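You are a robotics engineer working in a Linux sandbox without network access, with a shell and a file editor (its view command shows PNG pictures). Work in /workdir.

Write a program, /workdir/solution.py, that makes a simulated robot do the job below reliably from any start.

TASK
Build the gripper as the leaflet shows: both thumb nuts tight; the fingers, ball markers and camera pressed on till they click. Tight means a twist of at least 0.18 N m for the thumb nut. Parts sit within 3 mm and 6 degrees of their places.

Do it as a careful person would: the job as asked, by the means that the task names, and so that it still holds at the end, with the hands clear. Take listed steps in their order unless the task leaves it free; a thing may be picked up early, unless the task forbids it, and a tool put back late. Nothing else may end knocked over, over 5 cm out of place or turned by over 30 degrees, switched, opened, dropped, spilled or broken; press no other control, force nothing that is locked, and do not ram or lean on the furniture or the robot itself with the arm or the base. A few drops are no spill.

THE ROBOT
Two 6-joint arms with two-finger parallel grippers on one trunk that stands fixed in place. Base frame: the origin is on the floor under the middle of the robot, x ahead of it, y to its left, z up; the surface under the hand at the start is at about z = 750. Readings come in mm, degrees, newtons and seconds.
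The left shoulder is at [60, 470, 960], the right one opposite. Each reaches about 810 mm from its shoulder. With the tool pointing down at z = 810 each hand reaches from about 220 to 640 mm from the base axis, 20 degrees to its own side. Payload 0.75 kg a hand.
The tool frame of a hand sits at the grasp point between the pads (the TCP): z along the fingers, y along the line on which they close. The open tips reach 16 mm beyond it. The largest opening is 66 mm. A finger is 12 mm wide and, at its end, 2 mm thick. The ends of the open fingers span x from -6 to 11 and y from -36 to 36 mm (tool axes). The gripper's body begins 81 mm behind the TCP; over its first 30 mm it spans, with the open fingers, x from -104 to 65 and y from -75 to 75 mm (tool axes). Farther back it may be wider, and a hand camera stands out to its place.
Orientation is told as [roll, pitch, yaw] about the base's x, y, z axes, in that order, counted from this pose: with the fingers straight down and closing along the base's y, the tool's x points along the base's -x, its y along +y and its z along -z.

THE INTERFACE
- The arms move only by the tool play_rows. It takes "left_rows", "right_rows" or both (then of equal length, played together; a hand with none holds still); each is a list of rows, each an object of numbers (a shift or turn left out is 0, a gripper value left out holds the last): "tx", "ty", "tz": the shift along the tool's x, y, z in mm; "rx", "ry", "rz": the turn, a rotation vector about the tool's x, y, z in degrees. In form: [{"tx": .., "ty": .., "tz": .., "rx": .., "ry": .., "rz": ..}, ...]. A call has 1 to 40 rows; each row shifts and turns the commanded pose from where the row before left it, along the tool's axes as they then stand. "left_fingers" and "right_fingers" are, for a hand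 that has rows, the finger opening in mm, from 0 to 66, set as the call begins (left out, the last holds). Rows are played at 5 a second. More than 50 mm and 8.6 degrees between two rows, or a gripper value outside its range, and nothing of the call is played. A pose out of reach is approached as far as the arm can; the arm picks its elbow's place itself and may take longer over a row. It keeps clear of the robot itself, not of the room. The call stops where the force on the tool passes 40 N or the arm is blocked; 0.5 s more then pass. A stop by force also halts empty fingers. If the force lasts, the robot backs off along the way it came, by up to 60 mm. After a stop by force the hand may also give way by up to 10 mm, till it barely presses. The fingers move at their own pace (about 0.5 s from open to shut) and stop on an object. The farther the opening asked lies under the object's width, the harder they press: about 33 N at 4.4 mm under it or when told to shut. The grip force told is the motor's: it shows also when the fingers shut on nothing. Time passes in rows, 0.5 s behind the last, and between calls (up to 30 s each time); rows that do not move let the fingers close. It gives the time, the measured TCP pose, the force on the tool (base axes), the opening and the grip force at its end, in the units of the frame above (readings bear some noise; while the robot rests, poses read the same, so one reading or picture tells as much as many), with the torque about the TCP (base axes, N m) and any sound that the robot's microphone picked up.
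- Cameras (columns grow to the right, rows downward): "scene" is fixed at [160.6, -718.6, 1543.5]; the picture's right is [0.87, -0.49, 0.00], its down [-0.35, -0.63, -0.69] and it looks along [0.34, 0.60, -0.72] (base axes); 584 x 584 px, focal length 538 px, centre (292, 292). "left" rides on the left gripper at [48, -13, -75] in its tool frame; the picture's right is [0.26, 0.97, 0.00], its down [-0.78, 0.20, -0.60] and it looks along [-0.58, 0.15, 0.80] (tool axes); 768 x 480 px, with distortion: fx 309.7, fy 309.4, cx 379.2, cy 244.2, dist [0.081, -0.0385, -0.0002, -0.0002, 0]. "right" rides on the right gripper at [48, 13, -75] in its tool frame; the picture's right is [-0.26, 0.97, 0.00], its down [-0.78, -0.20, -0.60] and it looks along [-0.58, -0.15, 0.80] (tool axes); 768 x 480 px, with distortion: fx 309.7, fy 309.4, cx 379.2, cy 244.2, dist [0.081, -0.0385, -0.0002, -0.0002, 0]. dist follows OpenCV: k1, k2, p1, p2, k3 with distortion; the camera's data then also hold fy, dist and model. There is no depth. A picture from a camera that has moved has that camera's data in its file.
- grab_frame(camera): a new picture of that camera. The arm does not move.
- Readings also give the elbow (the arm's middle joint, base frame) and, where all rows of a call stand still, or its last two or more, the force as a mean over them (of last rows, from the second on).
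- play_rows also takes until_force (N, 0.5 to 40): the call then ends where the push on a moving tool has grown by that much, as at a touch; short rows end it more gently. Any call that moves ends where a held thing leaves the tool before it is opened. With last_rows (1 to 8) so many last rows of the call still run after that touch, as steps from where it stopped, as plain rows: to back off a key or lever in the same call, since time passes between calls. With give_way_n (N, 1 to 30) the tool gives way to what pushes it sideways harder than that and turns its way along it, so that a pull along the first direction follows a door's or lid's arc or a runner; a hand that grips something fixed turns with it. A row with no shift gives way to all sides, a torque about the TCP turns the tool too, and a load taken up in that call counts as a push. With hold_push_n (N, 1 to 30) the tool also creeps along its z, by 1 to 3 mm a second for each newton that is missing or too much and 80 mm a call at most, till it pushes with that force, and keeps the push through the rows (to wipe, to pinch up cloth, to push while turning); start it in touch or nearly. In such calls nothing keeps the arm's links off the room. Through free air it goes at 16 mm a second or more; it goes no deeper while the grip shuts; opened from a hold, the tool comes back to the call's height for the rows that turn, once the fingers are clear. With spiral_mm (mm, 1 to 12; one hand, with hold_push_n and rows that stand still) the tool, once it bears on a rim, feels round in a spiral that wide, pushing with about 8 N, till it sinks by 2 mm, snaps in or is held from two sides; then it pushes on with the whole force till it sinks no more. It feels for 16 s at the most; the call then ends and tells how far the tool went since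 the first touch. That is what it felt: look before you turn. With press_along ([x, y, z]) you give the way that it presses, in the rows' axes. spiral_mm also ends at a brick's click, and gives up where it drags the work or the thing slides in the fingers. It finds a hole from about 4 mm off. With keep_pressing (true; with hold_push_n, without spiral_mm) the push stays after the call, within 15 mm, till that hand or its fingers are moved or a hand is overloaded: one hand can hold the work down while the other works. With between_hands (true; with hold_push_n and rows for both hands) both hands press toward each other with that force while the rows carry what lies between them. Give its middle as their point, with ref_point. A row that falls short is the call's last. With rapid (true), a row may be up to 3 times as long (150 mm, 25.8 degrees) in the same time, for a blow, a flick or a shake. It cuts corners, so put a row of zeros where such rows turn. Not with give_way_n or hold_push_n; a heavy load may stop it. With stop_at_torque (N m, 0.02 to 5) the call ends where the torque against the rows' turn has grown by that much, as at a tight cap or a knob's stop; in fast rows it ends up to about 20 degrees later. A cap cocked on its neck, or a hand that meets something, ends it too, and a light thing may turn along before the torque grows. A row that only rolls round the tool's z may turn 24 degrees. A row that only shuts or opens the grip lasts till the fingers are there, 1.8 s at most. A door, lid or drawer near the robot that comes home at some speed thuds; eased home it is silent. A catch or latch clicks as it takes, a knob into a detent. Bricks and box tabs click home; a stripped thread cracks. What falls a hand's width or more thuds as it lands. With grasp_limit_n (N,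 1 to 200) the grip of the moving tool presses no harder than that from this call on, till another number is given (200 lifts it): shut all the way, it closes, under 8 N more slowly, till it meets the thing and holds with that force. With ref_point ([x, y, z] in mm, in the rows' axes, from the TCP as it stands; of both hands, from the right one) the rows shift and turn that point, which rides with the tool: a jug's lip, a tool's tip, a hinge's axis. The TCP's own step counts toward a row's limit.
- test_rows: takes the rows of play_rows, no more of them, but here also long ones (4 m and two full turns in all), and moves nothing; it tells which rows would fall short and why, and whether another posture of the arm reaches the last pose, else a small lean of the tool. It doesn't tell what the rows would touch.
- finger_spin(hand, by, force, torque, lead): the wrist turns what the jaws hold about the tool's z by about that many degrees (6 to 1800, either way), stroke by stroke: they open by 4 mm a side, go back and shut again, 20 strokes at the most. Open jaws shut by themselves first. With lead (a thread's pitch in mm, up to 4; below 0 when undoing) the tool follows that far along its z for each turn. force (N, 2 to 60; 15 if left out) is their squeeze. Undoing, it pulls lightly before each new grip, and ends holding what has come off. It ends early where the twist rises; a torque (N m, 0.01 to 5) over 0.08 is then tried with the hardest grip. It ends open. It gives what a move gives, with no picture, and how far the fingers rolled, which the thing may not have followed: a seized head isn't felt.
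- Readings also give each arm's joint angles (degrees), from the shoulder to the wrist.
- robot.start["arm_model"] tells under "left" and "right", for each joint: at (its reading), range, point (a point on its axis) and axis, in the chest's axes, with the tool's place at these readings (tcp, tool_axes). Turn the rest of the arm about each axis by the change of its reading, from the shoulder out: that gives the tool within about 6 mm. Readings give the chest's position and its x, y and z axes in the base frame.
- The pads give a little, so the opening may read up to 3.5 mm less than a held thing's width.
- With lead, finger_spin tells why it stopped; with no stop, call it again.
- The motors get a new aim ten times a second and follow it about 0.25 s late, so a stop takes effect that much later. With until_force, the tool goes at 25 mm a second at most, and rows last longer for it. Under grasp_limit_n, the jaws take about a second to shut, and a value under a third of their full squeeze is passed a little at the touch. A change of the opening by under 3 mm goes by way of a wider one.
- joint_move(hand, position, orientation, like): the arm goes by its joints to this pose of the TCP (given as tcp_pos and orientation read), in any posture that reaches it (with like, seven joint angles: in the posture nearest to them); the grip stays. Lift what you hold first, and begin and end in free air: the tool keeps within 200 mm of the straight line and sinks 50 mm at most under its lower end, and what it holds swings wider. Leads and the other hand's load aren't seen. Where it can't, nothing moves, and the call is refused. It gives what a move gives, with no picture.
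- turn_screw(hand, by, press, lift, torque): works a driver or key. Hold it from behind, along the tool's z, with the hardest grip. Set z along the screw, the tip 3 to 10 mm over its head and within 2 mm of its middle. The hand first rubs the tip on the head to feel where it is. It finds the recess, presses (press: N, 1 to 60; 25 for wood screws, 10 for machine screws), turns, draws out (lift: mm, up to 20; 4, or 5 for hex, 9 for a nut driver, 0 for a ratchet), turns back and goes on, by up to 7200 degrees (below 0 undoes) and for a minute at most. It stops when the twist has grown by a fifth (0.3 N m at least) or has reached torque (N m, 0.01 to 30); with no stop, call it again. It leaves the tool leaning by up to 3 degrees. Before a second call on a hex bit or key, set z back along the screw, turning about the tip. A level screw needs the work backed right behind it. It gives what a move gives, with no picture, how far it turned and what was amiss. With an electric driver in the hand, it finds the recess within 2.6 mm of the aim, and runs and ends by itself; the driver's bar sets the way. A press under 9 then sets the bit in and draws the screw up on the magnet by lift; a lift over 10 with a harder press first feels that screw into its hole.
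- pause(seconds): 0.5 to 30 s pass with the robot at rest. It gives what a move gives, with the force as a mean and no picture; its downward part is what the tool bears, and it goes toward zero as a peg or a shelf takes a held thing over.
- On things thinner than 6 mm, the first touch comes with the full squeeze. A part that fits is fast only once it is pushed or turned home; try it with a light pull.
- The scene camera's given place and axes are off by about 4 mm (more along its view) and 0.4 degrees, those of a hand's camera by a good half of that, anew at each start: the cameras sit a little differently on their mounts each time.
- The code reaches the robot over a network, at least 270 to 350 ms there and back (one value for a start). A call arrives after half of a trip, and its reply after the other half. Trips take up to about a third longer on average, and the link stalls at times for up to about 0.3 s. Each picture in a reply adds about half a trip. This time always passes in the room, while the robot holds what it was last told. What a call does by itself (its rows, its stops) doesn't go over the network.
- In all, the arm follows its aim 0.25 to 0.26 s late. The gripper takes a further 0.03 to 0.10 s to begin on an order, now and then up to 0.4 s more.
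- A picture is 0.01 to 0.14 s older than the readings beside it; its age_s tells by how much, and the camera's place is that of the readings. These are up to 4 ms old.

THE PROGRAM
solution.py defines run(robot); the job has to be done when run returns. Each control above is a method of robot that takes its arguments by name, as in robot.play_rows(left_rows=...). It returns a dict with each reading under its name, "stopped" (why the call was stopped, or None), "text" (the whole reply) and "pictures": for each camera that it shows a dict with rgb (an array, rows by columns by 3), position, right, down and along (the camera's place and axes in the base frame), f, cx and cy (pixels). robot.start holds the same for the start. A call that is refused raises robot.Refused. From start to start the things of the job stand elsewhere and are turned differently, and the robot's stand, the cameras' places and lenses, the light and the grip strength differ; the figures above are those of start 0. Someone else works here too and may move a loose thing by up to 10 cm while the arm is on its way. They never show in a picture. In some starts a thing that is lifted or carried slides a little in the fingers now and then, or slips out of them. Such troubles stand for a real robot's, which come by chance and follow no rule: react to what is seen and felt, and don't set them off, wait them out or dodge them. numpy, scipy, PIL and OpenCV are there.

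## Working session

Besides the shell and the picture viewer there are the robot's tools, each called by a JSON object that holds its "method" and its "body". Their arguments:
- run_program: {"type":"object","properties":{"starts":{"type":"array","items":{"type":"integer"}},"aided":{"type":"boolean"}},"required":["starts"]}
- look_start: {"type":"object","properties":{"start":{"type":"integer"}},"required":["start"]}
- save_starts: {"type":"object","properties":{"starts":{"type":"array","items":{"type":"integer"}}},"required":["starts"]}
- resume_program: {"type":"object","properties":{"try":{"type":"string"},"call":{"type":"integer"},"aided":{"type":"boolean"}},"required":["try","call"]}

Start 0 reads:
clock: 0.0
left_tcp_pos: [348.9, 48.5, 964.8]
left_orientation: [1.1, 0.8, -0.4]
left_force: [0.0, -0.1, -0.2]
left_ft_torque: [-0.01, 0.03, 0.03]
left_finger_gap: 66.0
left_finger_force: 0.1
left_joint angles: [55.6, 33.7, 0.0, 58.6, 0.0, 89.1, 55.1]
left_elbow: [182.1, 292.0, 1175.9]
right_tcp_pos: [306.4, -176.6, 1078.5]
right_orientation: [-0.8, 0.7, 0.1]
right_force: [-1.2, 0.4, 0.2]
right_ft_torque: [-0.04, -0.01, 0.04]
right_finger_gap: 66.0
right_finger_force: 0.0
right_joint angles: [50.0, 5.5, 0.0, 79.6, 0.0, 95.9, 49.8]
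right_elbow: [116.9, -403.1, 1252.9]
chest position: [-0.0, 0.1, 960.0]
chest axes: [[1.0, -0.0002, 0.0], [0.0002, 1.0, 0.0], [0.0, 0.0, 1.0]]
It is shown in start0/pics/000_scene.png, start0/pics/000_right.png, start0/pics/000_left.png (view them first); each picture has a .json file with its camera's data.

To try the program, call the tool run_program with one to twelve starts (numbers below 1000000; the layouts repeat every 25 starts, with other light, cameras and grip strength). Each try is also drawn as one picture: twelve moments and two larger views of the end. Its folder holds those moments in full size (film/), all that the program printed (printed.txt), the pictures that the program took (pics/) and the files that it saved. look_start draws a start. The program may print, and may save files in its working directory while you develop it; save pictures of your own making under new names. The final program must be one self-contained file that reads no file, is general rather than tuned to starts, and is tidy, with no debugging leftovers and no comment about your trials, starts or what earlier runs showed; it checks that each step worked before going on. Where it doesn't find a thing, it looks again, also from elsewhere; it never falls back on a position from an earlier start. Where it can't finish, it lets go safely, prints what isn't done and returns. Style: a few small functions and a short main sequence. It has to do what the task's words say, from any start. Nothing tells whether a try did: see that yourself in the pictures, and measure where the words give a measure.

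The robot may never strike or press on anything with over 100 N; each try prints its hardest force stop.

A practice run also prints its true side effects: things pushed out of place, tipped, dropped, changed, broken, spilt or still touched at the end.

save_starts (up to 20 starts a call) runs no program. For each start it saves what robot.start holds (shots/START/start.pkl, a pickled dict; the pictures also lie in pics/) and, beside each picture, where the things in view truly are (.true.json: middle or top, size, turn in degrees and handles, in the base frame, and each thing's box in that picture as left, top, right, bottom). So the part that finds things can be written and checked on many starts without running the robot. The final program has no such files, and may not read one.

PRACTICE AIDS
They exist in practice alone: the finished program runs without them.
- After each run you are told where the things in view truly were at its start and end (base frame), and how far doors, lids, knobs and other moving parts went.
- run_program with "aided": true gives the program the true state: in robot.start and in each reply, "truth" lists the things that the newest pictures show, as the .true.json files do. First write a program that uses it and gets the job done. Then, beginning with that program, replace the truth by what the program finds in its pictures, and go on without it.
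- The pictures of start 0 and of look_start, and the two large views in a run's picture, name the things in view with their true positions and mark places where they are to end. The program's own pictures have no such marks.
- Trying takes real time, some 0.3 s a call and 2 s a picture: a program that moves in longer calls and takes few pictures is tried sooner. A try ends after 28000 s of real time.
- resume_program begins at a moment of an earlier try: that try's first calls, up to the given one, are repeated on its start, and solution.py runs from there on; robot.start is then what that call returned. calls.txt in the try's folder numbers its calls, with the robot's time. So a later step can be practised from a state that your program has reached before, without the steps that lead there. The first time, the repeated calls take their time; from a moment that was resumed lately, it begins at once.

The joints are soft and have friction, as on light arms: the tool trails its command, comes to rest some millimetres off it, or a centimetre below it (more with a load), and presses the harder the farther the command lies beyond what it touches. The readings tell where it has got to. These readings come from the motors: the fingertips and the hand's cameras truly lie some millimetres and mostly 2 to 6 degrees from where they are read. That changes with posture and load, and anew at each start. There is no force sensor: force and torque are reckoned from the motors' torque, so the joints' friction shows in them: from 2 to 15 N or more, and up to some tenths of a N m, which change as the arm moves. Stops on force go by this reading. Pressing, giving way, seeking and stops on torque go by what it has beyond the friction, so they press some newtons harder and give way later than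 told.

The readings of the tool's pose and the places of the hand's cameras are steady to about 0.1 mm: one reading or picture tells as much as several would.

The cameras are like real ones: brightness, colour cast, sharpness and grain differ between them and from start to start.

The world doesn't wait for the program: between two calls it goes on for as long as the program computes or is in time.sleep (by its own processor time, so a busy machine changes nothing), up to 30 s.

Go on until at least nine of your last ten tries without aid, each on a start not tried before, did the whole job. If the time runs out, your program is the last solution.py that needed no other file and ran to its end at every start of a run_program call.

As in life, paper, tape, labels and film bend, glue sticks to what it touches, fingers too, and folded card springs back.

```bash
cd /workdir && ls -laR . | head -50 && cat start0/pics/*.json; nproc; free -g; python3 -c "import numpy, scipy, cv2, PIL; print(numpy.__version__, scipy.__version__, cv2.__version__, PIL.__version__)"; python3 --version
```

```text
.:
total 16
drwxr-xr-x  4 agent agent 4096 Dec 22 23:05 .
drwxr-xr-x 22 root  root  4096 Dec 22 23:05 ..
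drwxr-xr-x  2 agent agent 4096 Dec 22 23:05 pics
drwxr-xr-x  3 agent agent 4096 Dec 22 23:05 start0

./pics:
total 8
drwxr-xr-x 2 agent agent 4096 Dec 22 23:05 .
drwxr-xr-x 4 agent agent 4096 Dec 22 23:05 ..

./start0:
total 12
drwxr-xr-x 3 agent agent 4096 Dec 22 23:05 .
drwxr-xr-x 4 agent agent 4096 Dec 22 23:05 ..
drwxr-xr-x 2 agent agent 4096 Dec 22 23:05 pics

./start0/pics:
total 1520
drwxr-xr-x 2 agent agent   4096 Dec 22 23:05 .
drwxr-xr-x 3 agent agent   4096 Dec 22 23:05 ..
-rw-r--r-- 1 agent agent    272 Jan  1  1970 000_left.json
-rw-r--r-- 1 agent agent 500058 Jan  1  1970 000_left.png
-rw-r--r-- 1 agent agent    276 Jan  1  1970 000_right.json
-rw-r--r-- 1 agent agent 452647 Jan  1  1970 000_right.png
-rw-r--r-- 1 agent agent    192 Jan  1  1970 000_scene.json
-rw-r--r-- 1 agent agent 574596 Jan  1  1970 000_scene.png
{"position": [301.8, 35.0, 1040.4], "right": [-0.2484, 0.9684, 0.0229], "down": [0.785, 0.1875, 0.5904], "along": [0.5674, 0.1646, -0.8068], "f": 309.7, "cx": 379.2, "cy": 244.2, "fy": 309.4, "dist": [0.081, -0.0385, -0.0002, -0.0002, 0], "model": "radial", "age_s": 0.03}{"position": [260.1, -163.0, 1153.7], "right": [0.254, 0.9671, -0.0174], "down": [0.7827, -0.195, 0.5911], "along": [0.5683, -0.1637, -0.8064], "f": 309.7, "cx": 379.2, "cy": 244.2, "fy": 309.4, "dist": [0.081, -0.0385, -0.0002, -0.0002, 0], "model": "radial", "age_s": 0.053}{"position": [160.6, -718.6, 1543.5], "right": [0.8708, -0.4916, 0.0], "down": [-0.354, -0.627, -0.694], "along": [0.3412, 0.6043, -0.72], "f": 538.1, "cx": 292.0, "cy": 292.0, "age_s": 0.064}2
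               total        used        free      shared  buff/cache   available
Mem:               3           0           3           0           0           3
Swap:              0           0           0
2.3.5 1.16.1 4.12.0 12.3.0
Python 3.13.15
```

View /workdir/start0/pics/000_scene.png

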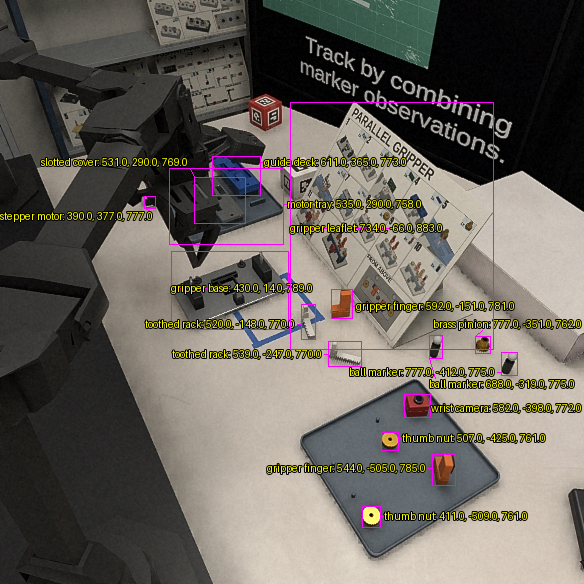

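View /workdir/start0/pics/000_right.png

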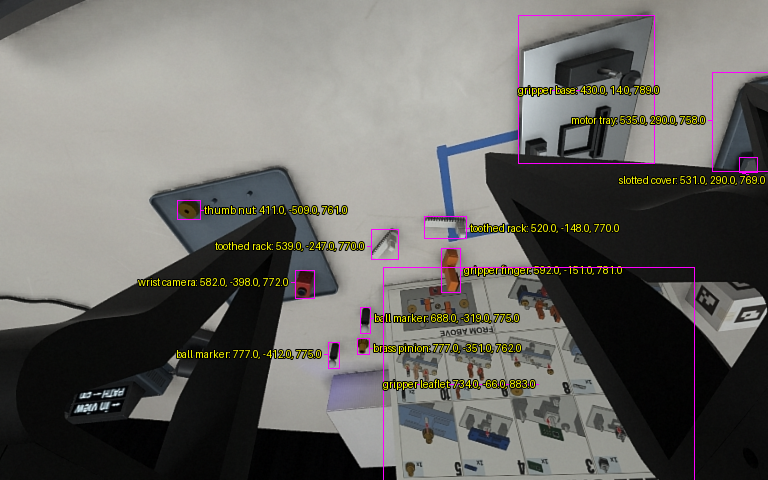

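View /workdir/start0/pics/000_left.png

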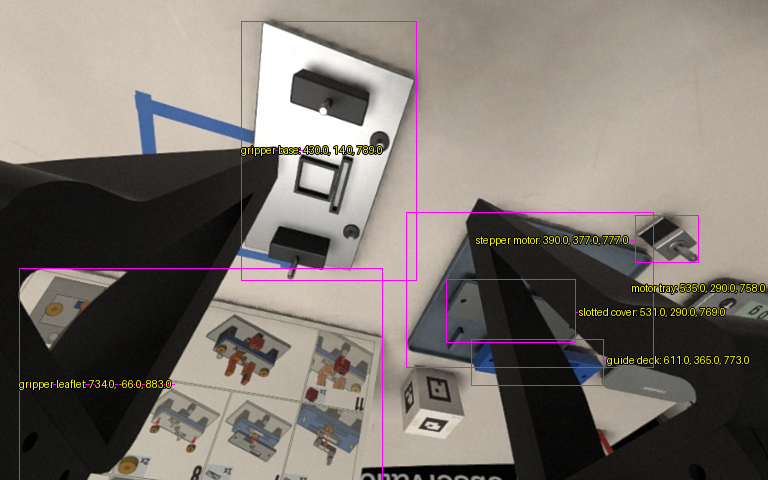

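{"method": "save_starts", "body": {"starts": [0,1,2,3,4,5,6,7,8,9,10,11,12,13,14,15,16,17,18,19]}}

```text
shots/0: start.pkl, pics/000_scene.true.json, pics/000_right.true.json, pics/000_left.true.json
shots/1: start.pkl, pics/000_scene.true.json, pics/000_right.true.json, pics/000_left.true.json
shots/2: start.pkl, pics/000_scene.true.json, pics/000_right.true.json, pics/000_left.true.json
shots/3: start.pkl, pics/000_scene.true.json, pics/000_right.true.json, pics/000_left.true.json
shots/4: start.pkl, pics/000_scene.true.json, pics/000_right.true.json, pics/000_left.true.json
shots/5: start.pkl, pics/000_scene.true.json, pics/000_right.true.json, pics/000_left.true.json
shots/6: start.pkl, pics/000_scene.true.json, pics/000_right.true.json, pics/000_left.true.json
shots/7: start.pkl, pics/000_scene.true.json, pics/000_right.true.json, pics/000_left.true.json
shots/8: start.pkl, pics/000_scene.true.json, pics/000_right.true.json, pics/000_left.true.json
shots/9: start.pkl, pics/000_scene.true.json, pics/000_right.true.json, pics/000_left.true.json
shots/10: start.pkl, pics/000_scene.true.json, pics/000_right.true.json, pics/000_left.true.json
shots/11: start.pkl, pics/000_scene.true.json, pics/000_right.true.json, pics/000_left.true.json
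shots/12: start.pkl, pics/000_scene.true.json, pics/000_right.true.json, pics/000_left.true.json
shots/13: start.pkl, pics/000_scene.true.json, pics/000_right.true.json, pics/000_left.true.json
shots/14: start.pkl, pics/000_scene.true.json, pics/000_right.true.json, pics/000_left.true.json
shots/15: start.pkl, pics/000_scene.true.json, pics/000_right.true.json, pics/000_left.true.json
shots/16: start.pkl, pics/000_scene.true.json, pics/000_right.true.json, pics/000_left.true.json
shots/17: start.pkl, pics/000_scene.true.json, pics/000_right.true.json, pics/000_left.true.json
shots/18: start.pkl, pics/000_scene.true.json, pics/000_right.true.json, pics/000_left.true.json
shots/19: start.pkl, pics/000_scene.true.json, pics/000_right.true.json, pics/000_left.true.json
```

{"method": "look_start", "body": {"start": 1}}

```text
clock: 0.0
left_tcp_pos: [326.4, 135.2, 998.5]
left_orientation: [0.9, 0.9, -0.2]
left_force: [-0.3, 0.2, 0.1]
left_ft_torque: [0.04, -0.01, -0.03]
left_finger_gap: 66.0
left_finger_force: 0.1
left_joint angles: [51.4, 14.8, 0.0, 82.1, 0.2, 84.3, 51.2]
left_elbow: [144.1, 365.1, 1235.0]
right_tcp_pos: [298.4, -742.4, 1017.0]
right_orientation: [1.1, 1.1, -0.2]
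right_force: [-0.1, -0.2, 0.4]
right_ft_torque: [-0.06, -0.02, 0.01]
right_finger_gap: 66.0
right_finger_force: 0.1
right_joint angles: [-48.7, 2.1, 0.0, 95.7, -0.1, 83.8, -48.6]
right_elbow: [106.1, -523.0, 1257.9]
chest position: [0.2, 0.0, 959.9]
chest axes: [[1.0, -0.0002, 0.0], [0.0002, 1.0, 0.0], [0.0, 0.0, 1.0]]
pictures: runs/002_start1/pics/000_scene.png, runs/002_start1/pics/000_right.png, runs/002_start1/pics/000_left.png
```

{"method": "save_starts", "body": {"starts": [20,21,22,23,24]}}

```text
shots/20: start.pkl, pics/000_scene.true.json, pics/000_right.true.json, pics/000_left.true.json
shots/21: start.pkl, pics/000_scene.true.json, pics/000_right.true.json, pics/000_left.true.json
shots/22: start.pkl, pics/000_scene.true.json, pics/000_right.true.json, pics/000_left.true.json
shots/23: start.pkl, pics/000_scene.true.json, pics/000_right.true.json, pics/000_left.true.json
shots/24: start.pkl, pics/000_scene.true.json, pics/000_right.true.json, pics/000_left.true.json
```

```bash
cd /workdir && ls shots/0/pics; cat shots/0/pics/000_scene.true.json; echo; python3 -c "
import pickle
s=pickle.load(open('shots/0/start.pkl','rb'))
for k,v in s.items():
    if k=='pictures':
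        for c,p in v.items(): print(c,{a:(b if a!='rgb' else b.shape) for a,b in p.items()})
    else: print(k,repr(v))
"
```

```text
000_left.json
000_left.png
000_left.true.json
000_right.json
000_right.png
000_right.true.json
000_scene.json
000_scene.png
000_scene.true.json
{"time_s": 0.0, "things": [{"name": "gripper base", "centre": [430.0, 14.0, 789.0], "size": [210.0, 120.0, 77.0], "yaw": 0.0, "tilt": 0, "foot_top_z": [750.0, 827.0], "box": [171, 251, 288, 329]}, {"name": "stepper motor", "centre": [390.0, 377.0, 777.0], "size": [28.0, 28.0, 54.0], "yaw": 71.0, "tilt": 0, "foot_top_z": [750.0, 804.0], "box": [144, 196, 155, 208]}, {"name": "guide deck", "centre": [611.0, 365.0, 773.0], "size": [170.0, 56.0, 17.0], "yaw": -91.0, "tilt": 3, "foot_top_z": [760.0, 786.0], "box": [212, 156, 260, 195]}, {"name": "brass pinion", "centre": [777.0, -351.0, 762.0], "size": [22.0, 22.0, 24.0], "yaw": 60.0, "tilt": 0, "foot_top_z": [750.0, 774.0], "box": [475, 336, 490, 353]}, {"name": "slotted cover", "centre": [531.0, 290.0, 769.0], "size": [170.0, 56.0, 7.0], "yaw": -90.0, "tilt": 0, "foot_top_z": [766.0, 773.0], "box": [194, 177, 245, 223]}, {"name": "toothed rack", "centre": [539.0, -247.0, 770.0], "size": [60.0, 12.0, 41.0], "yaw": 132.0, "tilt": 0, "foot_top_z": [750.0, 791.0], "box": [328, 341, 361, 366]}, {"name": "toothed rack", "centre": [520.0, -148.0, 770.0], "size": [60.0, 12.0, 41.0], "yaw": 74.0, "tilt": 0, "foot_top_z": [750.0, 791.0], "box": [301, 304, 315, 339]}, {"name": "thumb nut", "centre": [411.0, -509.0, 761.0], "size": [26.0, 26.0, 14.0], "yaw": 99.0, "tilt": 0, "foot_top_z": [754.0, 768.0], "box": [362, 506, 380, 527]}, {"name": "thumb nut", "centre": [507.0, -425.0, 761.0], "size": [26.0, 26.0, 14.0], "yaw": 74.0, "tilt": 0, "foot_top_z": [754.0,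 768.0], "box": [381, 432, 398, 450]}, {"name": "gripper finger", "centre": [592.0, -151.0, 781.0], "size": [16.0, 35.0, 62.0], "yaw": -113.0, "tilt": 0, "foot_top_z": [750.0, 812.0], "box": [331, 289, 352, 318]}, {"name": "gripper finger", "centre": [544.0, -505.0, 785.0], "size": [16.0, 35.0, 62.0], "yaw": 149.0, "tilt": 0, "foot_top_z": [754.0, 816.0], "box": [432, 454, 455, 485]}, {"name": "ball marker", "centre": [777.0, -412.0, 775.0], "size": [16.0, 16.0, 51.0], "yaw": -70.0, "tilt": 0, "foot_top_z": [750.0, 801.0], "box": [501, 352, 517, 375]}, {"name": "ball marker", "centre": [688.0, -319.0, 775.0], "size": [16.0, 16.0, 51.0], "yaw": 129.0, "tilt": 0, "foot_top_z": [750.0, 801.0], "box": [429, 335, 442, 358]}, {"name": "wrist camera", "centre": [582.0, -398.0, 772.0], "size": [34.0, 24.0, 36.0], "yaw": 155.0, "tilt": 0, "foot_top_z": [754.0, 790.0], "box": [404, 394, 430, 417]}, {"name": "motor tray", "centre": [535.0, 290.0, 758.0], "size": [210.0, 240.0, 16.0], "yaw": -90.0, "tilt": 0, "foot_top_z": [750.0, 766.0], "box": [169, 168, 283, 244]}, {"name": "gripper leaflet", "centre": [734.0, -66.0, 883.0], "size": [420.0, 193.0, 265.0], "yaw": -93.0, "tilt": 0, "foot_top_z": [750.0, 1015.0], "box": [290, 102, 493, 349]}]}
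stopped None
text 'clock: 0.0\nleft_tcp_pos: [348.9, 48.5, 964.8]\nleft_orientation: [1.1, 0.8, -0.4]\nleft_force: [0.0, -0.1, -0.2]\nleft_ft_torque: [-0.01, 0.03, 0.03]\nleft_finger_gap: 66.0\nleft_finger_force: 0.1\nleft_joint angles: [55.6, 33.7, 0.0, 58.6, 0.0, 89.1, 55.1]\nleft_elbow: [182.1, 292.0, 1175.9]\nright_tcp_pos: [306.4, -176.6, 1078.5]\nright_orientation: [-0.8, 0.7, 0.1]\nright_force: [-1.2, 0.4, 0.2]\nright_ft_torque: [-0.04, -0.01, 0.04]\nright_finger_gap: 66.0\nright_finger_force: 0.0\nright_joint angles: [50.0, 5.5, 0.0, 79.6, 0.0, 95.9, 49.8]\nright_elbow: [116.9, -403.1, 1252.9]\nchest position: [-0.0, 0.1, 960.0]\nchest axes: [[1.0, -0.0002, 0.0], [0.0002, 1.0, 0.0], [0.0, 0.0, 1.0]]'
clock 0.0
left_tcp_pos [348.9, 48.5, 964.8]
left_orientation [1.1, 0.8, -0.4]
left_force [0.0, -0.1, -0.2]
left_ft_torque [-0.01, 0.03, 0.03]
left_finger_gap 66.0
left_finger_force 0.1
left_joint angles [55.6, 33.7, 0.0, 58.6, 0.0, 89.1, 55.1]
left_elbow [182.1, 292.0, 1175.9]
right_tcp_pos [306.4, -176.6, 1078.5]
right_orientation [-0.8, 0.7, 0.1]
right_force [-1.2, 0.4, 0.2]
right_ft_torque [-0.04, -0.01, 0.04]
right_finger_gap 66.0
right_finger_force 0.0
right_joint angles [50.0, 5.5, 0.0, 79.6, 0.0, 95.9, 49.8]
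right_elbow [116.9, -403.1, 1252.9]
chest position [-0.0, 0.1, 960.0]
chest axes [[1.0, -0.0002, 0.0], [0.0002, 1.0, 0.0], [0.0, 0.0, 1.0]]
scene {'position': array([ 160.6, -718.6, 1543.5]), 'right': array([ 0.8708, -0.4916,  0.    ]), 'down': array([-0.354, -0.627, -0.694]), 'along': array([ 0.3412,  0.6043, -0.72  ]), 'f': 538.1, 'cx': 292.0, 'cy': 292.0, 'age_s': 0.064, 'rgb': (584, 584, 3)}
right {'position': array([ 260.1, -163. , 1153.7]), 'right': array([ 0.254 ,  0.9671, -0.0174]), 'down': array([ 0.7827, -0.195 ,  0.5911]), 'along': array([ 0.5683, -0.1637, -0.8064]), 'f': 309.7, 'cx': 379.2, 'cy': 244.2, 'fy': 309.4, 'dist': array([ 0.081 , -0.0385, -0.0002, -0.0002,  0.    ]), 'model': 'radial', 'age_s': 0.053, 'rgb': (480, 768, 3)}
left {'position': array([ 301.8,   35. , 1040.4]), 'right': array([-0.2484,  0.9684,  0.0229]), 'down': array([0.785 , 0.1875, 0.5904]), 'along': array([ 0.5674,  0.1646, -0.8068]), 'f': 309.7, 'cx': 379.2, 'cy': 244.2, 'fy': 309.4, 'dist': array([ 0.081 , -0.0385, -0.0002, -0.0002,  0.    ]), 'model': 'radial', 'age_s': 0.03, 'rgb': (480, 768, 3)}
arm_model {'left': {'at': [55.56, 33.72, 0.0, 58.56, 0.03, 89.13, 55.12], 'range': [[-175.0, 175.0], [-104.0, 70.0], [0.0, 0.0], [2.0, 178.0], [-175.0, 175.0], [-105.0, 126.0], [-175.0, 175.0]], 'point': [[60.0, 470.0, -48.1], [60.0, 470.0, 0.0], [60.0, 470.0, 0.0], [182.2, 291.8, 216.5], [295.2, 127.0, 208.5], [351.7, 44.6, 204.5], [350.2, 46.7, 99.8]], 'axis': [[0.0, 0.0, -1.0], [0.8247, 0.5655, 0.0], [0.0, 0.0, 0.0], [0.8247, 0.5655, 0.0], [-0.5651, 0.8241, 0.0399], [0.8247, 0.5656, -0.0005], [0.0144, -0.0201, 0.9997]], 'slides': [False, False, False, False, False, False, False], 'tcp': [348.9, 48.6, 4.8], 'tool_axes': [[-0.9999, 0.0067, 0.0137], [0.007, 0.9998, 0.02], [-0.0136, 0.0201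, -0.9997]]}, 'right': {'at': [49.96, 5.53, 0.0, 79.63, -0.01, 95.94, 49.76], 'range': [[-175.0, 175.0], [-104.0, 70.0], [0.0, 0.0], [2.0, 178.0], [-175.0, 175.0], [-105.0, 126.0], [-175.0, 175.0]], 'point': [[60.0, -470.0, -48.0], [60.0, -470.0, 0.0], [60.0, -470.0, 0.0], [116.7, -402.5, 292.9], [244.9, -249.9, 309.8], [309.0, -173.6, 318.2], [307.7, -175.2, 213.5]], 'axis': [[0.0, 0.0, 1.0], [-0.7656, 0.6433, 0.0], [0.0, 0.0, 0.0], [-0.7656, 0.6433, 0.0], [0.641, 0.7629, 0.0845], [-0.7656, 0.6433, -0.0001], [-0.0121, -0.0147, -0.9998]], 'slides': [False, False, False, False, False, False, False], 'tcp': [306.7, -176.6, 118.5], 'tool_axes': [[-0.9999, -0.0026, 0.0114], [-0.0027, 0.9999, -0.0146], [-0.0114, -0.0147, -0.9998]]}}
```

View /workdir/runs/002_start1/pics/000_scene.png

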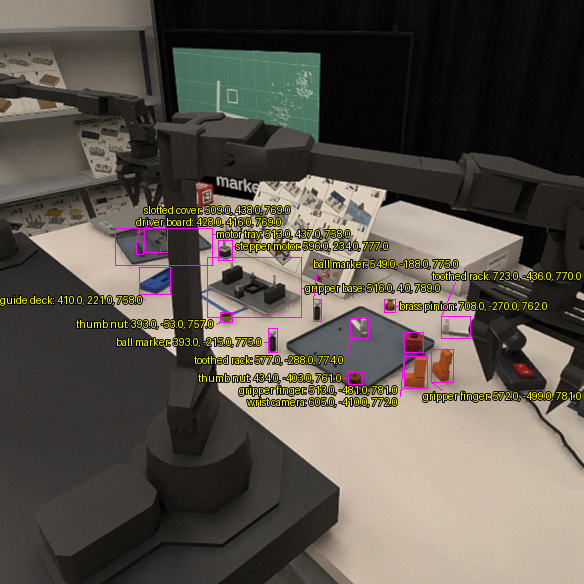

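```bash
cd /workdir && mkdir -p dev tmp && cat > dev/lay.py <<'E'
import json,pickle,numpy as np,glob
from PIL import Image
for s in range(25):
    d={}
    for c in ['scene','left','right']:
        for t in json.load(open(f'shots/{s}/pics/000_{c}.true.json'))['things']:
            d[(t['name'],tuple(t['centre']))]=t
    st=pickle.load(open(f'shots/{s}/start.pkl','rb'))
    p=st['pictures']['scene']
    print('---',s,'scene',p['position'],p['along'],p['f'],p['rgb'].shape,'L',st['left_tcp_pos'],'R',st['right_tcp_pos'],st['chest position'],st['pictures']['left']['f'])
    print('; '.join(f"{k[0].split()[-1]} {int(t['centre'][0])},{int(t['centre'][1])},{int(t['foot_top_z'][0])} y{int(t['yaw'])}"+(f" t{t['tilt']}" if t['tilt'] else '') for k,t in sorted(d.items())))
for k in range(3):
    im=Image.new('RGB',(584*3,584*3))
    for i in range(9):
        s=k*9+i
        if s<25: im.paste(Image.open(f'shots/{s}/pics/000_scene.png').resize((584,584)),(584*(i%3),584*(i//3)))
    im.save(f'tmp/scenes{k}.png')
E
python3 dev/lay.py
```

```text
--- 0 scene [ 160.6 -718.6 1543.5] [ 0.3412  0.6043 -0.72  ] 538.1 (584, 584, 3) L [348.9, 48.5, 964.8] R [306.4, -176.6, 1078.5] [-0.0, 0.1, 960.0] 309.7
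marker 688,-319,750 y129; marker 777,-412,750 y-70; pinion 777,-351,750 y60; base 430,14,750 y0; finger 544,-505,754 y149; finger 592,-151,750 y-113; leaflet 734,-66,750 y-93; deck 611,365,760 y-91 t3; tray 535,290,750 y-90; cover 531,290,766 y-90; motor 390,377,750 y71; nut 411,-509,754 y99; nut 507,-425,754 y74; rack 520,-148,750 y74; rack 539,-247,750 y132; camera 582,-398,754 y155
--- 1 scene [-186.  -911.4 1361.2] [ 0.5953  0.6604 -0.4577] 523.6 (584, 584, 3) L [326.4, 135.2, 998.5] R [298.4, -742.4, 1017.0] [0.2, 0.0, 959.9] 309.7
marker 393,-215,750 y-74; marker 549,-188,750 y-127; pinion 708,-270,750 y105; board 428,416,754 y-103; base 516,4,750 y-85; finger 513,-481,750 y-136; finger 572,-499,750 y157; deck 410,221,750 y-161; tray 513,437,750 y-103; cover 509,438,766 y-103; motor 596,234,750 y11; nut 393,-53,750 y-144; nut 434,-403,754 y-83; rack 577,-288,754 y-113; rack 723,-436,750 y124; camera 605,-410,754 y130
--- 2 scene [   32.2 -1086.6  1638.9] [ 0.3798  0.7173 -0.5842] 802.3 (584, 584, 3) L [370.5, 653.7, 954.8] R [396.0, -258.6, 1017.6] [0.1, -0.1, 960.0] 309.7Traceback (most recent call last):
  File "/workdir/dev/lay.py", line 11, in <module>
    print('; '.join(f"{k[0].split()[-1]} {int(t['centre'][0])},{int(t['centre'][1])},{int(t['foot_top_z'][0])} y{int(t['yaw'])}"+(f" t{t['tilt']}" if t['tilt'] else '') for k,t in sorted(d.items())))
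          ~~~~~~~~~^^^^^^^^^^^^^^^^^^^^^^^^^^^^^^^^^^^^^^^^^^^^^^^^^^^^^^^^^^^^^^^^^^^^^^^^^^^^^^^^^^^^^^^^^^^^^^^^^^^^^^^^^^^^^^^^^^^^^^^^^^^^^^^^^^^^^^^^^^^^^^^^^^^^^^^^^^^^^^^^^^^^^^^^^^^^^^^^^^^
  File "/workdir/dev/lay.py", line 11, in <genexpr>
    print('; '.join(f"{k[0].split()[-1]} {int(t['centre'][0])},{int(t['centre'][1])},{int(t['foot_top_z'][0])} y{int(t['yaw'])}"+(f" t{t['tilt']}" if t['tilt'] else '') for k,t in sorted(d.items())))
                                                                                          ~^^^^^^^^^^^^^^
KeyError: 'foot_top_z'
```

View /workdir/tmp/scenes0.png

```text
The path /workdir/tmp/scenes0.png does not exist. Please provide a valid path.
```

```bash
cd /workdir && sed -i "s/int(t\['foot_top_z'\]\[0\])/int(t.get('foot_top_z',[0])[0])/; s/int(t\['yaw'\])/t.get('yaw')/; s/if t\['tilt'\]/if t.get('tilt')/" dev/lay.py && python3 dev/lay.py; cat shots/*/pics/*.true.json | python3 -c "
import sys,re,json
txt=sys.stdin.read()
dec=json.JSONDecoder();i=0;S={}
while i<len(txt):
    o,j=dec.raw_decode(txt,i);i=j
    while i<len(txt) and txt[i].isspace(): i+=1
    for t in o['things']: S.setdefault((t['name'],tuple(t.get('size',[])),tuple(t.keys())),[]).append(t)
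for k,v in sorted(S.items()): print(k,len(v))
"
```

```text
--- 0 scene [ 160.6 -718.6 1543.5] [ 0.3412  0.6043 -0.72  ] 538.1 (584, 584, 3) L [348.9, 48.5, 964.8] R [306.4, -176.6, 1078.5] [-0.0, 0.1, 960.0] 309.7
marker 688,-319,750 y129.0; marker 777,-412,750 y-70.0; pinion 777,-351,750 y60.0; base 430,14,750 y0.0; finger 544,-505,754 y149.0; finger 592,-151,750 y-113.0; leaflet 734,-66,750 y-93.0; deck 611,365,760 y-91.0 t3; tray 535,290,750 y-90.0; cover 531,290,766 y-90.0; motor 390,377,750 y71.0; nut 411,-509,754 y99.0; nut 507,-425,754 y74.0; rack 520,-148,750 y74.0; rack 539,-247,750 y132.0; camera 582,-398,754 y155.0
--- 1 scene [-186.  -911.4 1361.2] [ 0.5953  0.6604 -0.4577] 523.6 (584, 584, 3) L [326.4, 135.2, 998.5] R [298.4, -742.4, 1017.0] [0.2, 0.0, 959.9] 309.7
marker 393,-215,750 y-74.0; marker 549,-188,750 y-127.0; pinion 708,-270,750 y105.0; board 428,416,754 y-103.0; base 516,4,750 y-85.0; finger 513,-481,750 y-136.0; finger 572,-499,750 y157.0; deck 410,221,750 y-161.0; tray 513,437,750 y-103.0; cover 509,438,766 y-103.0; motor 596,234,750 y11.0; nut 393,-53,750 y-144.0; nut 434,-403,754 y-83.0; rack 577,-288,754 y-113.0; rack 723,-436,750 y124.0; camera 605,-410,754 y130.0
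--- 2 scene [   32.2 -1086.6  1638.9] [ 0.3798  0.7173 -0.5842] 802.3 (584, 584, 3) L [370.5, 653.7, 954.8] R [396.0, -258.6, 1017.6] [0.1, -0.1, 960.0] 309.7
marker 529,-306,754 y21.0; marker 537,-344,754 y-122.0; pinion 494,-173,750 y-86.0; board 457,350,754 y-90.0; base 465,-11,750 y139.0; finger 418,-202,750 y160.0; finger 783,-290,750 y-118.0; deck 629,342,762 y77.0 t3; cover 531,390,766 y-90.0; scale 530,675,750 y-90.0; button 444,620,0 yNone; nut 439,-377,754 y-19.0; nut 445,-478,750 y-151.0; rack 583,-492,750 y76.0; rack 690,-228,749 y105.0 t92; camera 545,-176,750 y98.0
--- 3 scene [ 233.8  169.1 1858. ] [ 0.3148 -0.1659 -0.9346] 546.0 (584, 584, 3) L [284.3, 52.7, 1058.4] R [344.7, -235.6, 1018.7] [0.0, 0.1, 960.0] 309.7
marker 487,-359,754 y136.0; marker 579,-521,750 y58.0; pinion 656,-108,750 y146.0; board 470,375,754 y-124.0; tray 585,-380,750 y-90.0; base 518,-11,750 y94.0; finger 532,-203,750 y-131.0; finger 604,-240,750 y153.0; deck 647,362,761 y-117.0 t3; cover 553,367,766 y-124.0; motor 541,155,750 y17.0; nut 609,-175,750 y159.0; nut 689,-330,754 y-78.0; rack 471,-255,750 y-2.0; rack 628,-351,754 y-9.0; camera 475,-164,750 y-81.0
--- 4 scene [-109.2 -775.5 2346.4] [ 0.3406  0.4754 -0.8112] 802.3 (584, 584, 3) L [340.8, 241.6, 1016.4] R [279.2, -72.4, 1048.6] [0.1, 0.1, 960.2] 309.7
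marker 393,29,750 y-141.0; marker 510,-367,750 y-120.0; pinion 707,-184,750 y-27.0; tray 535,-230,750 y-90.0; base 396,197,750 y131.0; finger 395,-84,750 y170.0; finger 439,-315,754 y77.0; deck 667,530,750 y-2.0 t8; tray 535,490,750 y-102.0; cover 531,491,766 y-102.0; motor 509,363,750 y-58.0; nut 455,-20,750 y-51.0; nut 561,-403,750 y-22.0; rack 532,-55,750 y-21.0; rack 589,52,750 y64.0; camera 540,-207,754 y138.0
--- 5 scene [-135.7 -777.9 1997.4] [ 0.4313  0.451  -0.7814] 752.2 (584, 584, 3) L [280.1, 74.6, 1048.6] R [376.5, -232.7, 1039.3] [-0.0, -0.1, 959.9] 309.7
marker 509,-306,750 y-6.0; marker 580,-148,750 y98.0; pinion 396,-325,750 y137.0; board 441,289,754 y-87.0; tray 535,-430,750 y-90.0; base 342,-31,750 y-76.0; finger 513,-261,750 y-161.0; finger 560,-607,750 y176.0; deck 595,336,766 y-87.0; cover 513,333,766 y-87.0; motor 726,363,750 y17.0; nut 507,-208,750 y-56.0; nut 732,-475,750 y96.0; rack 511,-456,754 y-15.0; rack 706,-405,750 y-164.0; camera 458,-601,750 y-35.0
--- 6 scene [-194.6 -941.9 1696.9] [ 0.5122  0.6224 -0.5918] 761.2 (584, 584, 3) L [332.0, 119.7, 990.1] R [311.5, -166.4, 1054.2] [-0.2, 0.2, 959.8] 309.7
marker 540,-295,754 y-130.0; marker 563,-476,750 y-68.0; pinion 454,-402,754 y27.0; board 441,405,754 y-102.0; tray 535,-330,750 y-90.0; base 423,75,750 y-97.0; finger 447,-478,750 y-52.0; finger 568,-136,750 y-71.0; deck 621,451,766 y-87.0; cover 522,428,766 y-102.0; motor 574,127,750 y-177.0; nut 494,-109,750 y-173.0; nut 549,-531,750 y17.0; rack 421,-85,750 y-122.0; rack 737,-218,750 y40.0; camera 723,-403,750 y159.0
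--- 7 scene [ 153.4 -642.6 1598.1] [ 0.2811  0.6299 -0.724 ] 578.6 (584, 584, 3) L [420.8, 265.2, 1012.7] R [384.4, -160.2, 966.4] [0.2, -0.1, 959.9] 309.7
marker 406,-36,750 y-83.0; marker 556,-352,754 y65.0; pinion 596,-63,750 y104.0; board 451,416,754 y-88.0; tray 535,-280,750 y-90.0; base 508,177,750 y179.0; finger 477,-236,754 y-40.0; finger 583,-427,750 y137.0; deck 383,443,750 y93.0 t15; cover 523,460,766 y-88.0; motor 550,591,750 y-161.0; nut 399,57,750 y176.0; nut 549,-58,750 y-174.0; rack 533,-137,750 y90.0; rack 598,-308,754 y-10.0; camera 684,-267,750 y148.0
--- 8 scene [  48.2  -57.2 2232.6] [ 0.2864 -0.0222 -0.9579] 666.1 (584, 584, 3) L [347.6, 59.0, 985.6] R [392.0, -303.8, 1042.9] [-0.2, -0.0, 960.0] 309.7
marker 723,-468,750 y92.0; marker 761,-408,750 y150.0; pinion 445,-613,750 y-104.0; board 470,273,754 y-76.0; tray 535,-430,750 y-90.0; base 418,-120,750 y-72.0; finger 563,-572,750 y-107.0; finger 594,-301,750 y77.0; deck 612,350,766 y-76.0; cover 532,330,766 y-76.0; motor 490,148,750 y-135.0; nut 405,-306,750 y-14.0; nut 596,-158,750 y159.0; rack 505,-467,754 y141.0; rack 521,-274,750 y-23.0; camera 678,-327,750 y-150.0
--- 9 scene [  38.8  435.1 1662.8] [ 0.4755 -0.4157 -0.7753] 622.5 (584, 584, 3) L [287.5, 27.1, 1051.0] R [355.2, -220.4, 1068.9] [0.1, 0.1, 960.0] 309.7
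marker 391,-371,750 y6.0; marker 476,-493,754 y-59.0; board 435,299,754 y-92.0; tray 535,-430,750 y-90.0; base 461,-59,750 y-176.0; finger 392,-451,750 y164.0; finger 659,-560,750 y-23.0; deck 592,334,766 y-92.0; cover 510,337,766 y-92.0; motor 481,142,750 y-72.0; nut 626,-364,754 y96.0; nut 730,-398,750 y164.0; rack 572,-281,750 y3.0; rack 601,-161,750 y175.0; camera 541,-630,750 y-35.0
--- 10 scene [   73.2 -1315.6  1419.8] [ 0.3044  0.8458 -0.4381] 802.3 (584, 584, 3) L [350.8, 29.8, 964.6] R [335.8, -249.4, 1098.8] [-0.1, 0.0, 960.0] 309.7
marker 462,-431,754 y-16.0; marker 610,-508,754 y-98.0; pinion 480,-182,750 y173.0; board 445,259,754 y-75.0; base 435,51,750 y161.0; finger 482,-495,754 y75.0; finger 554,-191,750 y147.0; deck 585,338,766 y-75.0; tray 510,318,750 y-75.0; cover 506,317,766 y-75.0; motor 595,137,750 y-161.0; nut 447,-381,754 y1.0; nut 497,-249,750 y65.0; rack 442,-570,750 y-25.0; rack 751,-351,750 y-99.0; camera 479,-627,750 y-29.0
--- 11 scene [ 216.8  195.8 1894.4] [ 0.3169 -0.1668 -0.9337] 531.7 (584, 584, 3) L [345.9, 68.1, 991.8] R [372.1, -189.0, 1011.3] [0.1, -0.2, 959.9] 309.7
marker 590,-84,750 y109.0; marker 640,-377,754 y113.0; pinion 612,29,750 y-100.0; board 430,399,754 y-89.0; tray 535,-330,750 y-90.0; base 406,-62,750 y-162.0; finger 283,-393,750 y24.0; finger 485,-308,754 y159.0; deck 603,424,766 y-99.0; cover 503,441,766 y-89.0; motor 627,157,750 y57.0; nut 431,-190,750 y143.0; nut 573,-143,750 y65.0; rack 719,-423,750 y5.0; rack 746,-261,750 y73.0; camera 527,-524,750 y11.0
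--- 12 scene [ -66.9  635.4 1977.7] [ 0.3623 -0.4725 -0.8034] 738.8 (584, 584, 3) L [342.9, 83.2, 966.1] R [357.5, -215.1, 1014.0] [0.1, 0.0, 960.0] 309.7
marker 404,-1,750 y137.0; pinion 496,-240,750 y-127.0; board 436,347,754 y-103.0; tray 535,-380,750 y-90.0; base 535,38,750 y-86.0; finger 401,-181,750 y37.0; finger 677,-289,750 y7.0; deck 597,350,766 y-103.0; tray 521,368,750 y-103.0; cover 517,369,766 y-103.0; motor 431,426,754 y-7.0; nut 462,-469,754 y-145.0; nut 572,-355,754 y39.0; rack 511,-397,754 y21.0; rack 603,-194,750 y13.0; camera 487,-309,754 y-148.0
--- 13 scene [ 129.8 -800.2 1434.7] [ 0.4171  0.6608 -0.624 ] 660.9 (584, 584, 3) L [342.5, 85.8, 1023.4] R [378.5, -258.3, 1074.7] [0.1, -0.1, 960.1] 309.7
marker 589,-525,750 y168.0; marker 716,-235,750 y91.0; pinion 600,-131,750 y-180.0; board 457,350,754 y-90.0; tray 523,-332,750 y-89.0; base 457,39,750 y66.0; finger 393,-180,750 y-90.0; finger 482,-411,754 y-22.0; deck 613,390,766 y-90.0; cover 531,390,766 y-90.0; motor 396,368,750 y107.0; nut 475,-165,750 y155.0; nut 707,-289,750 y92.0; rack 612,-469,750 y-76.0; rack 744,-367,750 y-50.0; camera 466,-493,750 y105.0
--- 14 scene [ -61.2 -157.1 2198.3] [ 0.3472  0.0663 -0.9354] 642.7 (584, 584, 3) L [344.5, 76.5, 1003.7] R [339.7, -314.5, 1031.4] [-0.0, -0.1, 960.2] 309.7
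marker 462,-543,750 y71.0; marker 770,-439,750 y-133.0; pinion 490,-590,750 y112.0; board 458,239,754 y-89.0; tray 522,-416,750 y-91.0; base 432,-43,750 y125.0; finger 564,-412,754 y23.0; finger 738,-518,750 y33.0; deck 427,407,763 y87.0 t2; cover 531,279,766 y-89.0; motor 421,132,750 y-43.0; nut 406,-207,750 y122.0; nut 598,-203,750 y13.0; rack 504,-454,754 y20.0; rack 681,-385,750 y72.0; camera 522,-261,750 y-65.0
--- 15 scene [ 120.5 -702.8 1597. ] [ 0.4866  0.4988 -0.7172] 569.8 (584, 584, 3) L [281.4, 66.9, 1061.7] R [307.8, -173.5, 1074.3] [-0.1, -0.0, 959.9] 309.7
marker 602,-288,754 y76.0; marker 619,-560,750 y28.0; pinion 455,-541,750 y-63.0; base 455,-100,750 y-164.0; finger 540,-550,750 y70.0; finger 763,-242,750 y-106.0; deck 726,446,750 y-168.0 t7; cover 574,383,766 y-90.0; motor 507,399,754 y-60.0; nut 608,-135,750 y-102.0; nut 655,-204,750 y-171.0; rack 478,-420,754 y84.0; rack 792,-444,750 y127.0; camera 597,-222,750 y128.0
--- 16 scene [ -61.3 -768.8 1674.3] [ 0.4632  0.4839 -0.7425] 566.5 (584, 584, 3) L [346.4, 68.3, 999.7] R [262.9, -771.1, 1048.2] [0.1, -0.1, 959.9] 309.7
marker 469,-420,754 y103.0; marker 742,-436,750 y-177.0; pinion 727,-490,750 y168.0; board 421,312,754 y-106.0; base 504,-26,750 y88.0; finger 432,-200,750 y164.0; finger 719,-332,750 y18.0; deck 623,371,760 y69.0 t3; tray 508,328,750 y-106.0; cover 504,329,766 y-106.0; motor 455,127,750 y23.0; nut 604,-456,754 y10.0; nut 767,-311,750 y123.0; rack 543,-270,750 y5.0; rack 587,-209,750 y-109.0; camera 559,-381,754 y-139.0
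--- 17 scene [  72.2 -819.6 2041.1] [ 0.2763  0.4852 -0.8296] 693.0 (584, 584, 3) L [340.9, 92.5, 966.2] R [329.7, -257.2, 1068.9] [-0.1, -0.1, 960.0] 309.7
marker 465,-158,750 y51.0; marker 505,-206,750 y-5.0; pinion 593,-239,750 y26.0; board 507,250,754 y-90.0; base 512,-66,750 y0.0; finger 501,-584,750 y-71.0; finger 600,-469,754 y-136.0; deck 470,436,750 y176.0; tray 585,290,750 y-90.0; cover 581,290,766 y-90.0; motor 507,165,750 y75.0; nut 444,-538,750 y-73.0; nut 647,-417,754 y-175.0; rack 500,-284,750 y173.0; rack 773,-445,750 y-3.0; camera 572,-625,750 y37.0
--- 18 scene [  55.7 -715.6 1627.3] [ 0.4262  0.5225 -0.7385] 555.3 (584, 584, 3) L [337.0, 106.0, 992.8] R [301.9, -184.9, 1090.7] [-0.2, 0.1, 960.0] 309.7
marker 394,-448,750 y160.0; marker 495,-213,750 y-143.0; pinion 588,-614,750 y35.0; board 461,248,754 y-76.0; base 405,-59,750 y-103.0; finger 427,-574,750 y-64.0; finger 513,-381,754 y-87.0; deck 630,306,762 y-77.0 t8; tray 528,305,750 y-76.0; cover 524,304,766 y-76.0; motor 397,111,750 y-17.0; nut 543,-211,750 y-5.0; nut 762,-430,750 y125.0; rack 586,-189,750 y-103.0; rack 705,-357,750 y21.0; camera 508,-484,754 y58.0
--- 19 scene [ 221.1  238.2 1908.3] [ 0.2866 -0.2183 -0.9328] 518.5 (584, 584, 3) L [274.8, 90.8, 1064.5] R [313.2, -164.0, 1053.8] [-0.0, -0.1, 959.9] 309.7
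marker 500,-106,750 y77.0; marker 599,-339,754 y13.0; pinion 498,-219,754 y-25.0; board 491,377,754 y-91.0; tray 585,-280,750 y-90.0; base 499,123,750 y-20.0; finger 468,-442,750 y-22.0; finger 482,-306,754 y21.0; deck 648,413,766 y-91.0; cover 566,415,766 y-91.0; motor 541,569,750 y-3.0; nut 559,-356,754 y19.0; nut 617,-445,750 y-150.0; rack 538,-36,750 y-75.0; rack 648,-299,754 y-72.0; camera 522,-432,750 y23.0
--- 20 scene [  51.8  461.4 1847.5] [ 0.3491 -0.3572 -0.8663] 473.2 (584, 584, 3) L [401.5, 112.7, 965.9] R [313.3, -728.7, 1011.2] [-0.1, -0.1, 959.9] 309.7
marker 395,-123,750 y93.0; marker 748,-214,750 y-40.0; pinion 503,-426,750 y-19.0; board 450,431,754 y-78.0; base 451,37,750 y-59.0; finger 517,-248,754 y72.0; finger 733,-319,750 y-161.0; leaflet 745,62,750 y-89.0; deck 594,503,766 y-78.0; key 695,-750,0 yNone; cover 514,485,766 y-78.0; motor 441,267,750 y-67.0; nut 696,-202,750 y67.0; rack 438,-461,750 y122.0; rack 453,-120,750 y7.0; camera 393,-262,750 y-111.0
--- 21 scene [ 161.1 -166.4 1845.1] [ 0.3655  0.0902 -0.9264] 504.3 (584, 584, 3) L [351.9, 14.7, 964.1] R [401.2, -383.8, 1016.0] [-0.1, -0.0, 960.0] 309.7
marker 374,-295,750 y55.0; marker 477,-305,754 y170.0; pinion 435,-255,750 y-163.0; board 433,306,754 y-88.0; tray 535,-380,750 y-90.0; base 531,-122,750 y90.0; finger 562,-303,754 y-170.0; finger 791,-392,750 y37.0; deck 646,312,750 y-88.0 t19; cover 506,349,766 y-88.0; motor 571,62,750 y144.0; nut 693,-312,750 y-27.0; nut 731,-255,750 y20.0; rack 602,-408,754 y174.0; rack 686,-413,750 y4.0; camera 520,-575,750 y-171.0
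--- 22 scene [  63.7  167.5 2215.8] [ 0.2886 -0.1322 -0.9483] 722.0 (584, 584, 3) L [343.7, 79.5, 1038.9] R [299.8, -188.0, 1089.9] [-0.1, 0.2, 960.0] 309.7
marker 558,-422,754 y151.0; marker 695,-439,750 y152.0; pinion 525,-610,750 y82.0; board 451,284,754 y-78.0; base 416,69,750 y-160.0; finger 642,-393,754 y-172.0; finger 724,-293,750 y-82.0; deck 595,356,766 y-78.0; tray 519,340,750 y-78.0; cover 515,339,766 y-78.0; motor 607,157,750 y-41.0; nut 534,-212,750 y48.0; nut 603,-106,750 y98.0; rack 512,-275,750 y157.0; rack 592,-301,750 y-22.0; camera 415,-218,750 y-70.0
--- 23 scene [ 106.1 -151.  1893.1] [ 0.364   0.1504 -0.9192] 511.0 (584, 584, 3) L [276.4, 86.8, 1058.6] R [311.0, -168.3, 1047.2] [0.1, 0.0, 960.0] 309.7
marker 423,-527,750 y-12.0; marker 567,-99,750 y32.0; pinion 518,-518,750 y-27.0; board 453,399,754 y-90.0; tray 535,-330,750 y-90.0; base 412,133,750 y-27.0; finger 570,-373,754 y69.0; finger 682,-393,750 y140.0; deck 608,441,766 y-90.0; cover 526,440,766 y-90.0; motor 385,361,750 y-46.0; nut 398,-432,750 y44.0; nut 472,-126,750 y-24.0; rack 603,-172,750 y65.0; rack 615,20,750 y-71.0; camera 539,-318,754 y-8.0
--- 24 scene [ 215.   236.8 1833.5] [ 0.3158 -0.2201 -0.9229] 479.4 (584, 584, 3) L [343.0, 84.0, 965.8] R [317.3, -156.0, 1046.6] [0.0, -0.1, 959.9] 309.7
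marker 503,-213,750 y-109.0; marker 580,-353,754 y160.0; pinion 607,31,750 y-104.0; board 457,300,754 y-90.0; base 414,96,750 y-179.0; finger 535,-464,754 y52.0; finger 555,-81,750 y-107.0; deck 666,408,750 y162.0 t7; tray 535,340,750 y-90.0; cover 531,340,766 y-90.0; motor 391,341,750 y-176.0; nut 583,-133,750 y69.0; nut 610,-452,754 y-4.0; rack 411,-190,750 y141.0; rack 510,-160,750 y45.0; camera 635,-310,754 y76.0
('ball marker', (16.0, 16.0, 51.0), ('name', 'centre', 'size', 'yaw', 'tilt', 'foot_top_z')) 55
('ball marker', (16.0, 16.0, 51.0), ('name', 'centre', 'size', 'yaw', 'tilt', 'foot_top_z', 'box')) 92
('brass pinion', (22.0, 22.0, 24.0), ('name', 'centre', 'size', 'yaw', 'tilt', 'foot_top_z')) 27
('brass pinion', (22.0, 22.0, 24.0), ('name', 'centre', 'size', 'yaw', 'tilt', 'foot_top_z', 'box')) 45
('driver board', (50.0, 3.0, 30.0), ('name', 'centre', 'size', 'yaw', 'tilt', 'foot_top_z')) 31
('driver board', (50.0, 3.0, 30.0), ('name', 'centre', 'size', 'yaw', 'tilt', 'foot_top_z', 'box')) 35
('finger tray', (210.0, 240.0, 13.0), ('name', 'centre', 'size', 'yaw', 'tilt', 'foot_top_z')) 4
('finger tray', (210.0, 240.0, 13.0), ('name', 'centre', 'size', 'yaw', 'tilt', 'foot_top_z', 'box')) 38
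('gripper base', (210.0, 120.0, 77.0), ('name', 'centre', 'size', 'yaw', 'tilt', 'foot_top_z')) 4
('gripper base', (210.0, 120.0, 77.0), ('name', 'centre', 'size', 'yaw', 'tilt', 'foot_top_z', 'box')) 71
('gripper finger', (16.0, 35.0, 62.0), ('name', 'centre', 'size', 'yaw', 'tilt', 'foot_top_z')) 53
('gripper finger', (16.0, 35.0, 62.0), ('name', 'centre', 'size', 'yaw', 'tilt', 'foot_top_z', 'box')) 97
('gripper leaflet', (420.0, 193.0, 265.0), ('name', 'centre', 'size', 'yaw', 'tilt', 'foot_top_z')) 1
('gripper leaflet', (420.0, 193.0, 265.0), ('name', 'centre', 'size', 'yaw', 'tilt', 'foot_top_z', 'box')) 5
('guide deck', (170.0, 56.0, 17.0), ('name', 'centre', 'size', 'yaw', 'tilt', 'foot_top_z')) 25
('guide deck', (170.0, 56.0, 17.0), ('name', 'centre', 'size', 'yaw', 'tilt', 'foot_top_z', 'box')) 50
('log key', (), ('name', 'centre', 'handles', 'moves', 'axis', 'now', 'shut_open')) 1
('log key', (), ('name', 'centre', 'handles', 'moves', 'axis', 'now', 'shut_open', 'box')) 2
('motor tray', (210.0, 240.0, 16.0), ('name', 'centre', 'size', 'yaw', 'tilt', 'foot_top_z')) 5
('motor tray', (210.0, 240.0, 16.0), ('name', 'centre', 'size', 'yaw', 'tilt', 'foot_top_z', 'box')) 25
('slotted cover', (170.0, 56.0, 7.0), ('name', 'centre', 'size', 'yaw', 'tilt', 'foot_top_z')) 21
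('slotted cover', (170.0, 56.0, 7.0), ('name', 'centre', 'size', 'yaw', 'tilt', 'foot_top_z', 'box')) 54
('stepper motor', (28.0, 28.0, 54.0), ('name', 'centre', 'size', 'yaw', 'tilt', 'foot_top_z')) 23
('stepper motor', (28.0, 28.0, 54.0), ('name', 'centre', 'size', 'yaw', 'tilt', 'foot_top_z', 'box')) 49
('table scale', (170.0, 220.0, 18.0), ('name', 'centre', 'size', 'yaw', 'tilt', 'foot_top_z')) 1
('table scale', (170.0, 220.0, 18.0), ('name', 'centre', 'size', 'yaw', 'tilt', 'foot_top_z', 'box')) 2
('table scale tare button', (), ('name', 'centre', 'handles', 'moves', 'axis', 'now', 'shut_open')) 2
('table scale tare button', (), ('name', 'centre', 'handles', 'moves', 'axis', 'now', 'shut_open', 'box')) 1
('thumb nut', (26.0, 26.0, 14.0), ('name', 'centre', 'size', 'yaw', 'tilt', 'foot_top_z')) 45
('thumb nut', (26.0, 26.0, 14.0), ('name', 'centre', 'size', 'yaw', 'tilt', 'foot_top_z', 'box')) 102
('toothed rack', (60.0, 12.0, 41.0), ('name', 'centre', 'size', 'yaw', 'tilt', 'foot_top_z')) 42
('toothed rack', (60.0, 12.0, 41.0), ('name', 'centre', 'size', 'yaw', 'tilt', 'foot_top_z', 'box')) 108
('wrist camera', (34.0, 24.0, 36.0), ('name', 'centre', 'size', 'yaw', 'tilt', 'foot_top_z')) 27
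('wrist camera', (34.0, 24.0, 36.0), ('name', 'centre', 'size', 'yaw', 'tilt', 'foot_top_z', 'box')) 48
```

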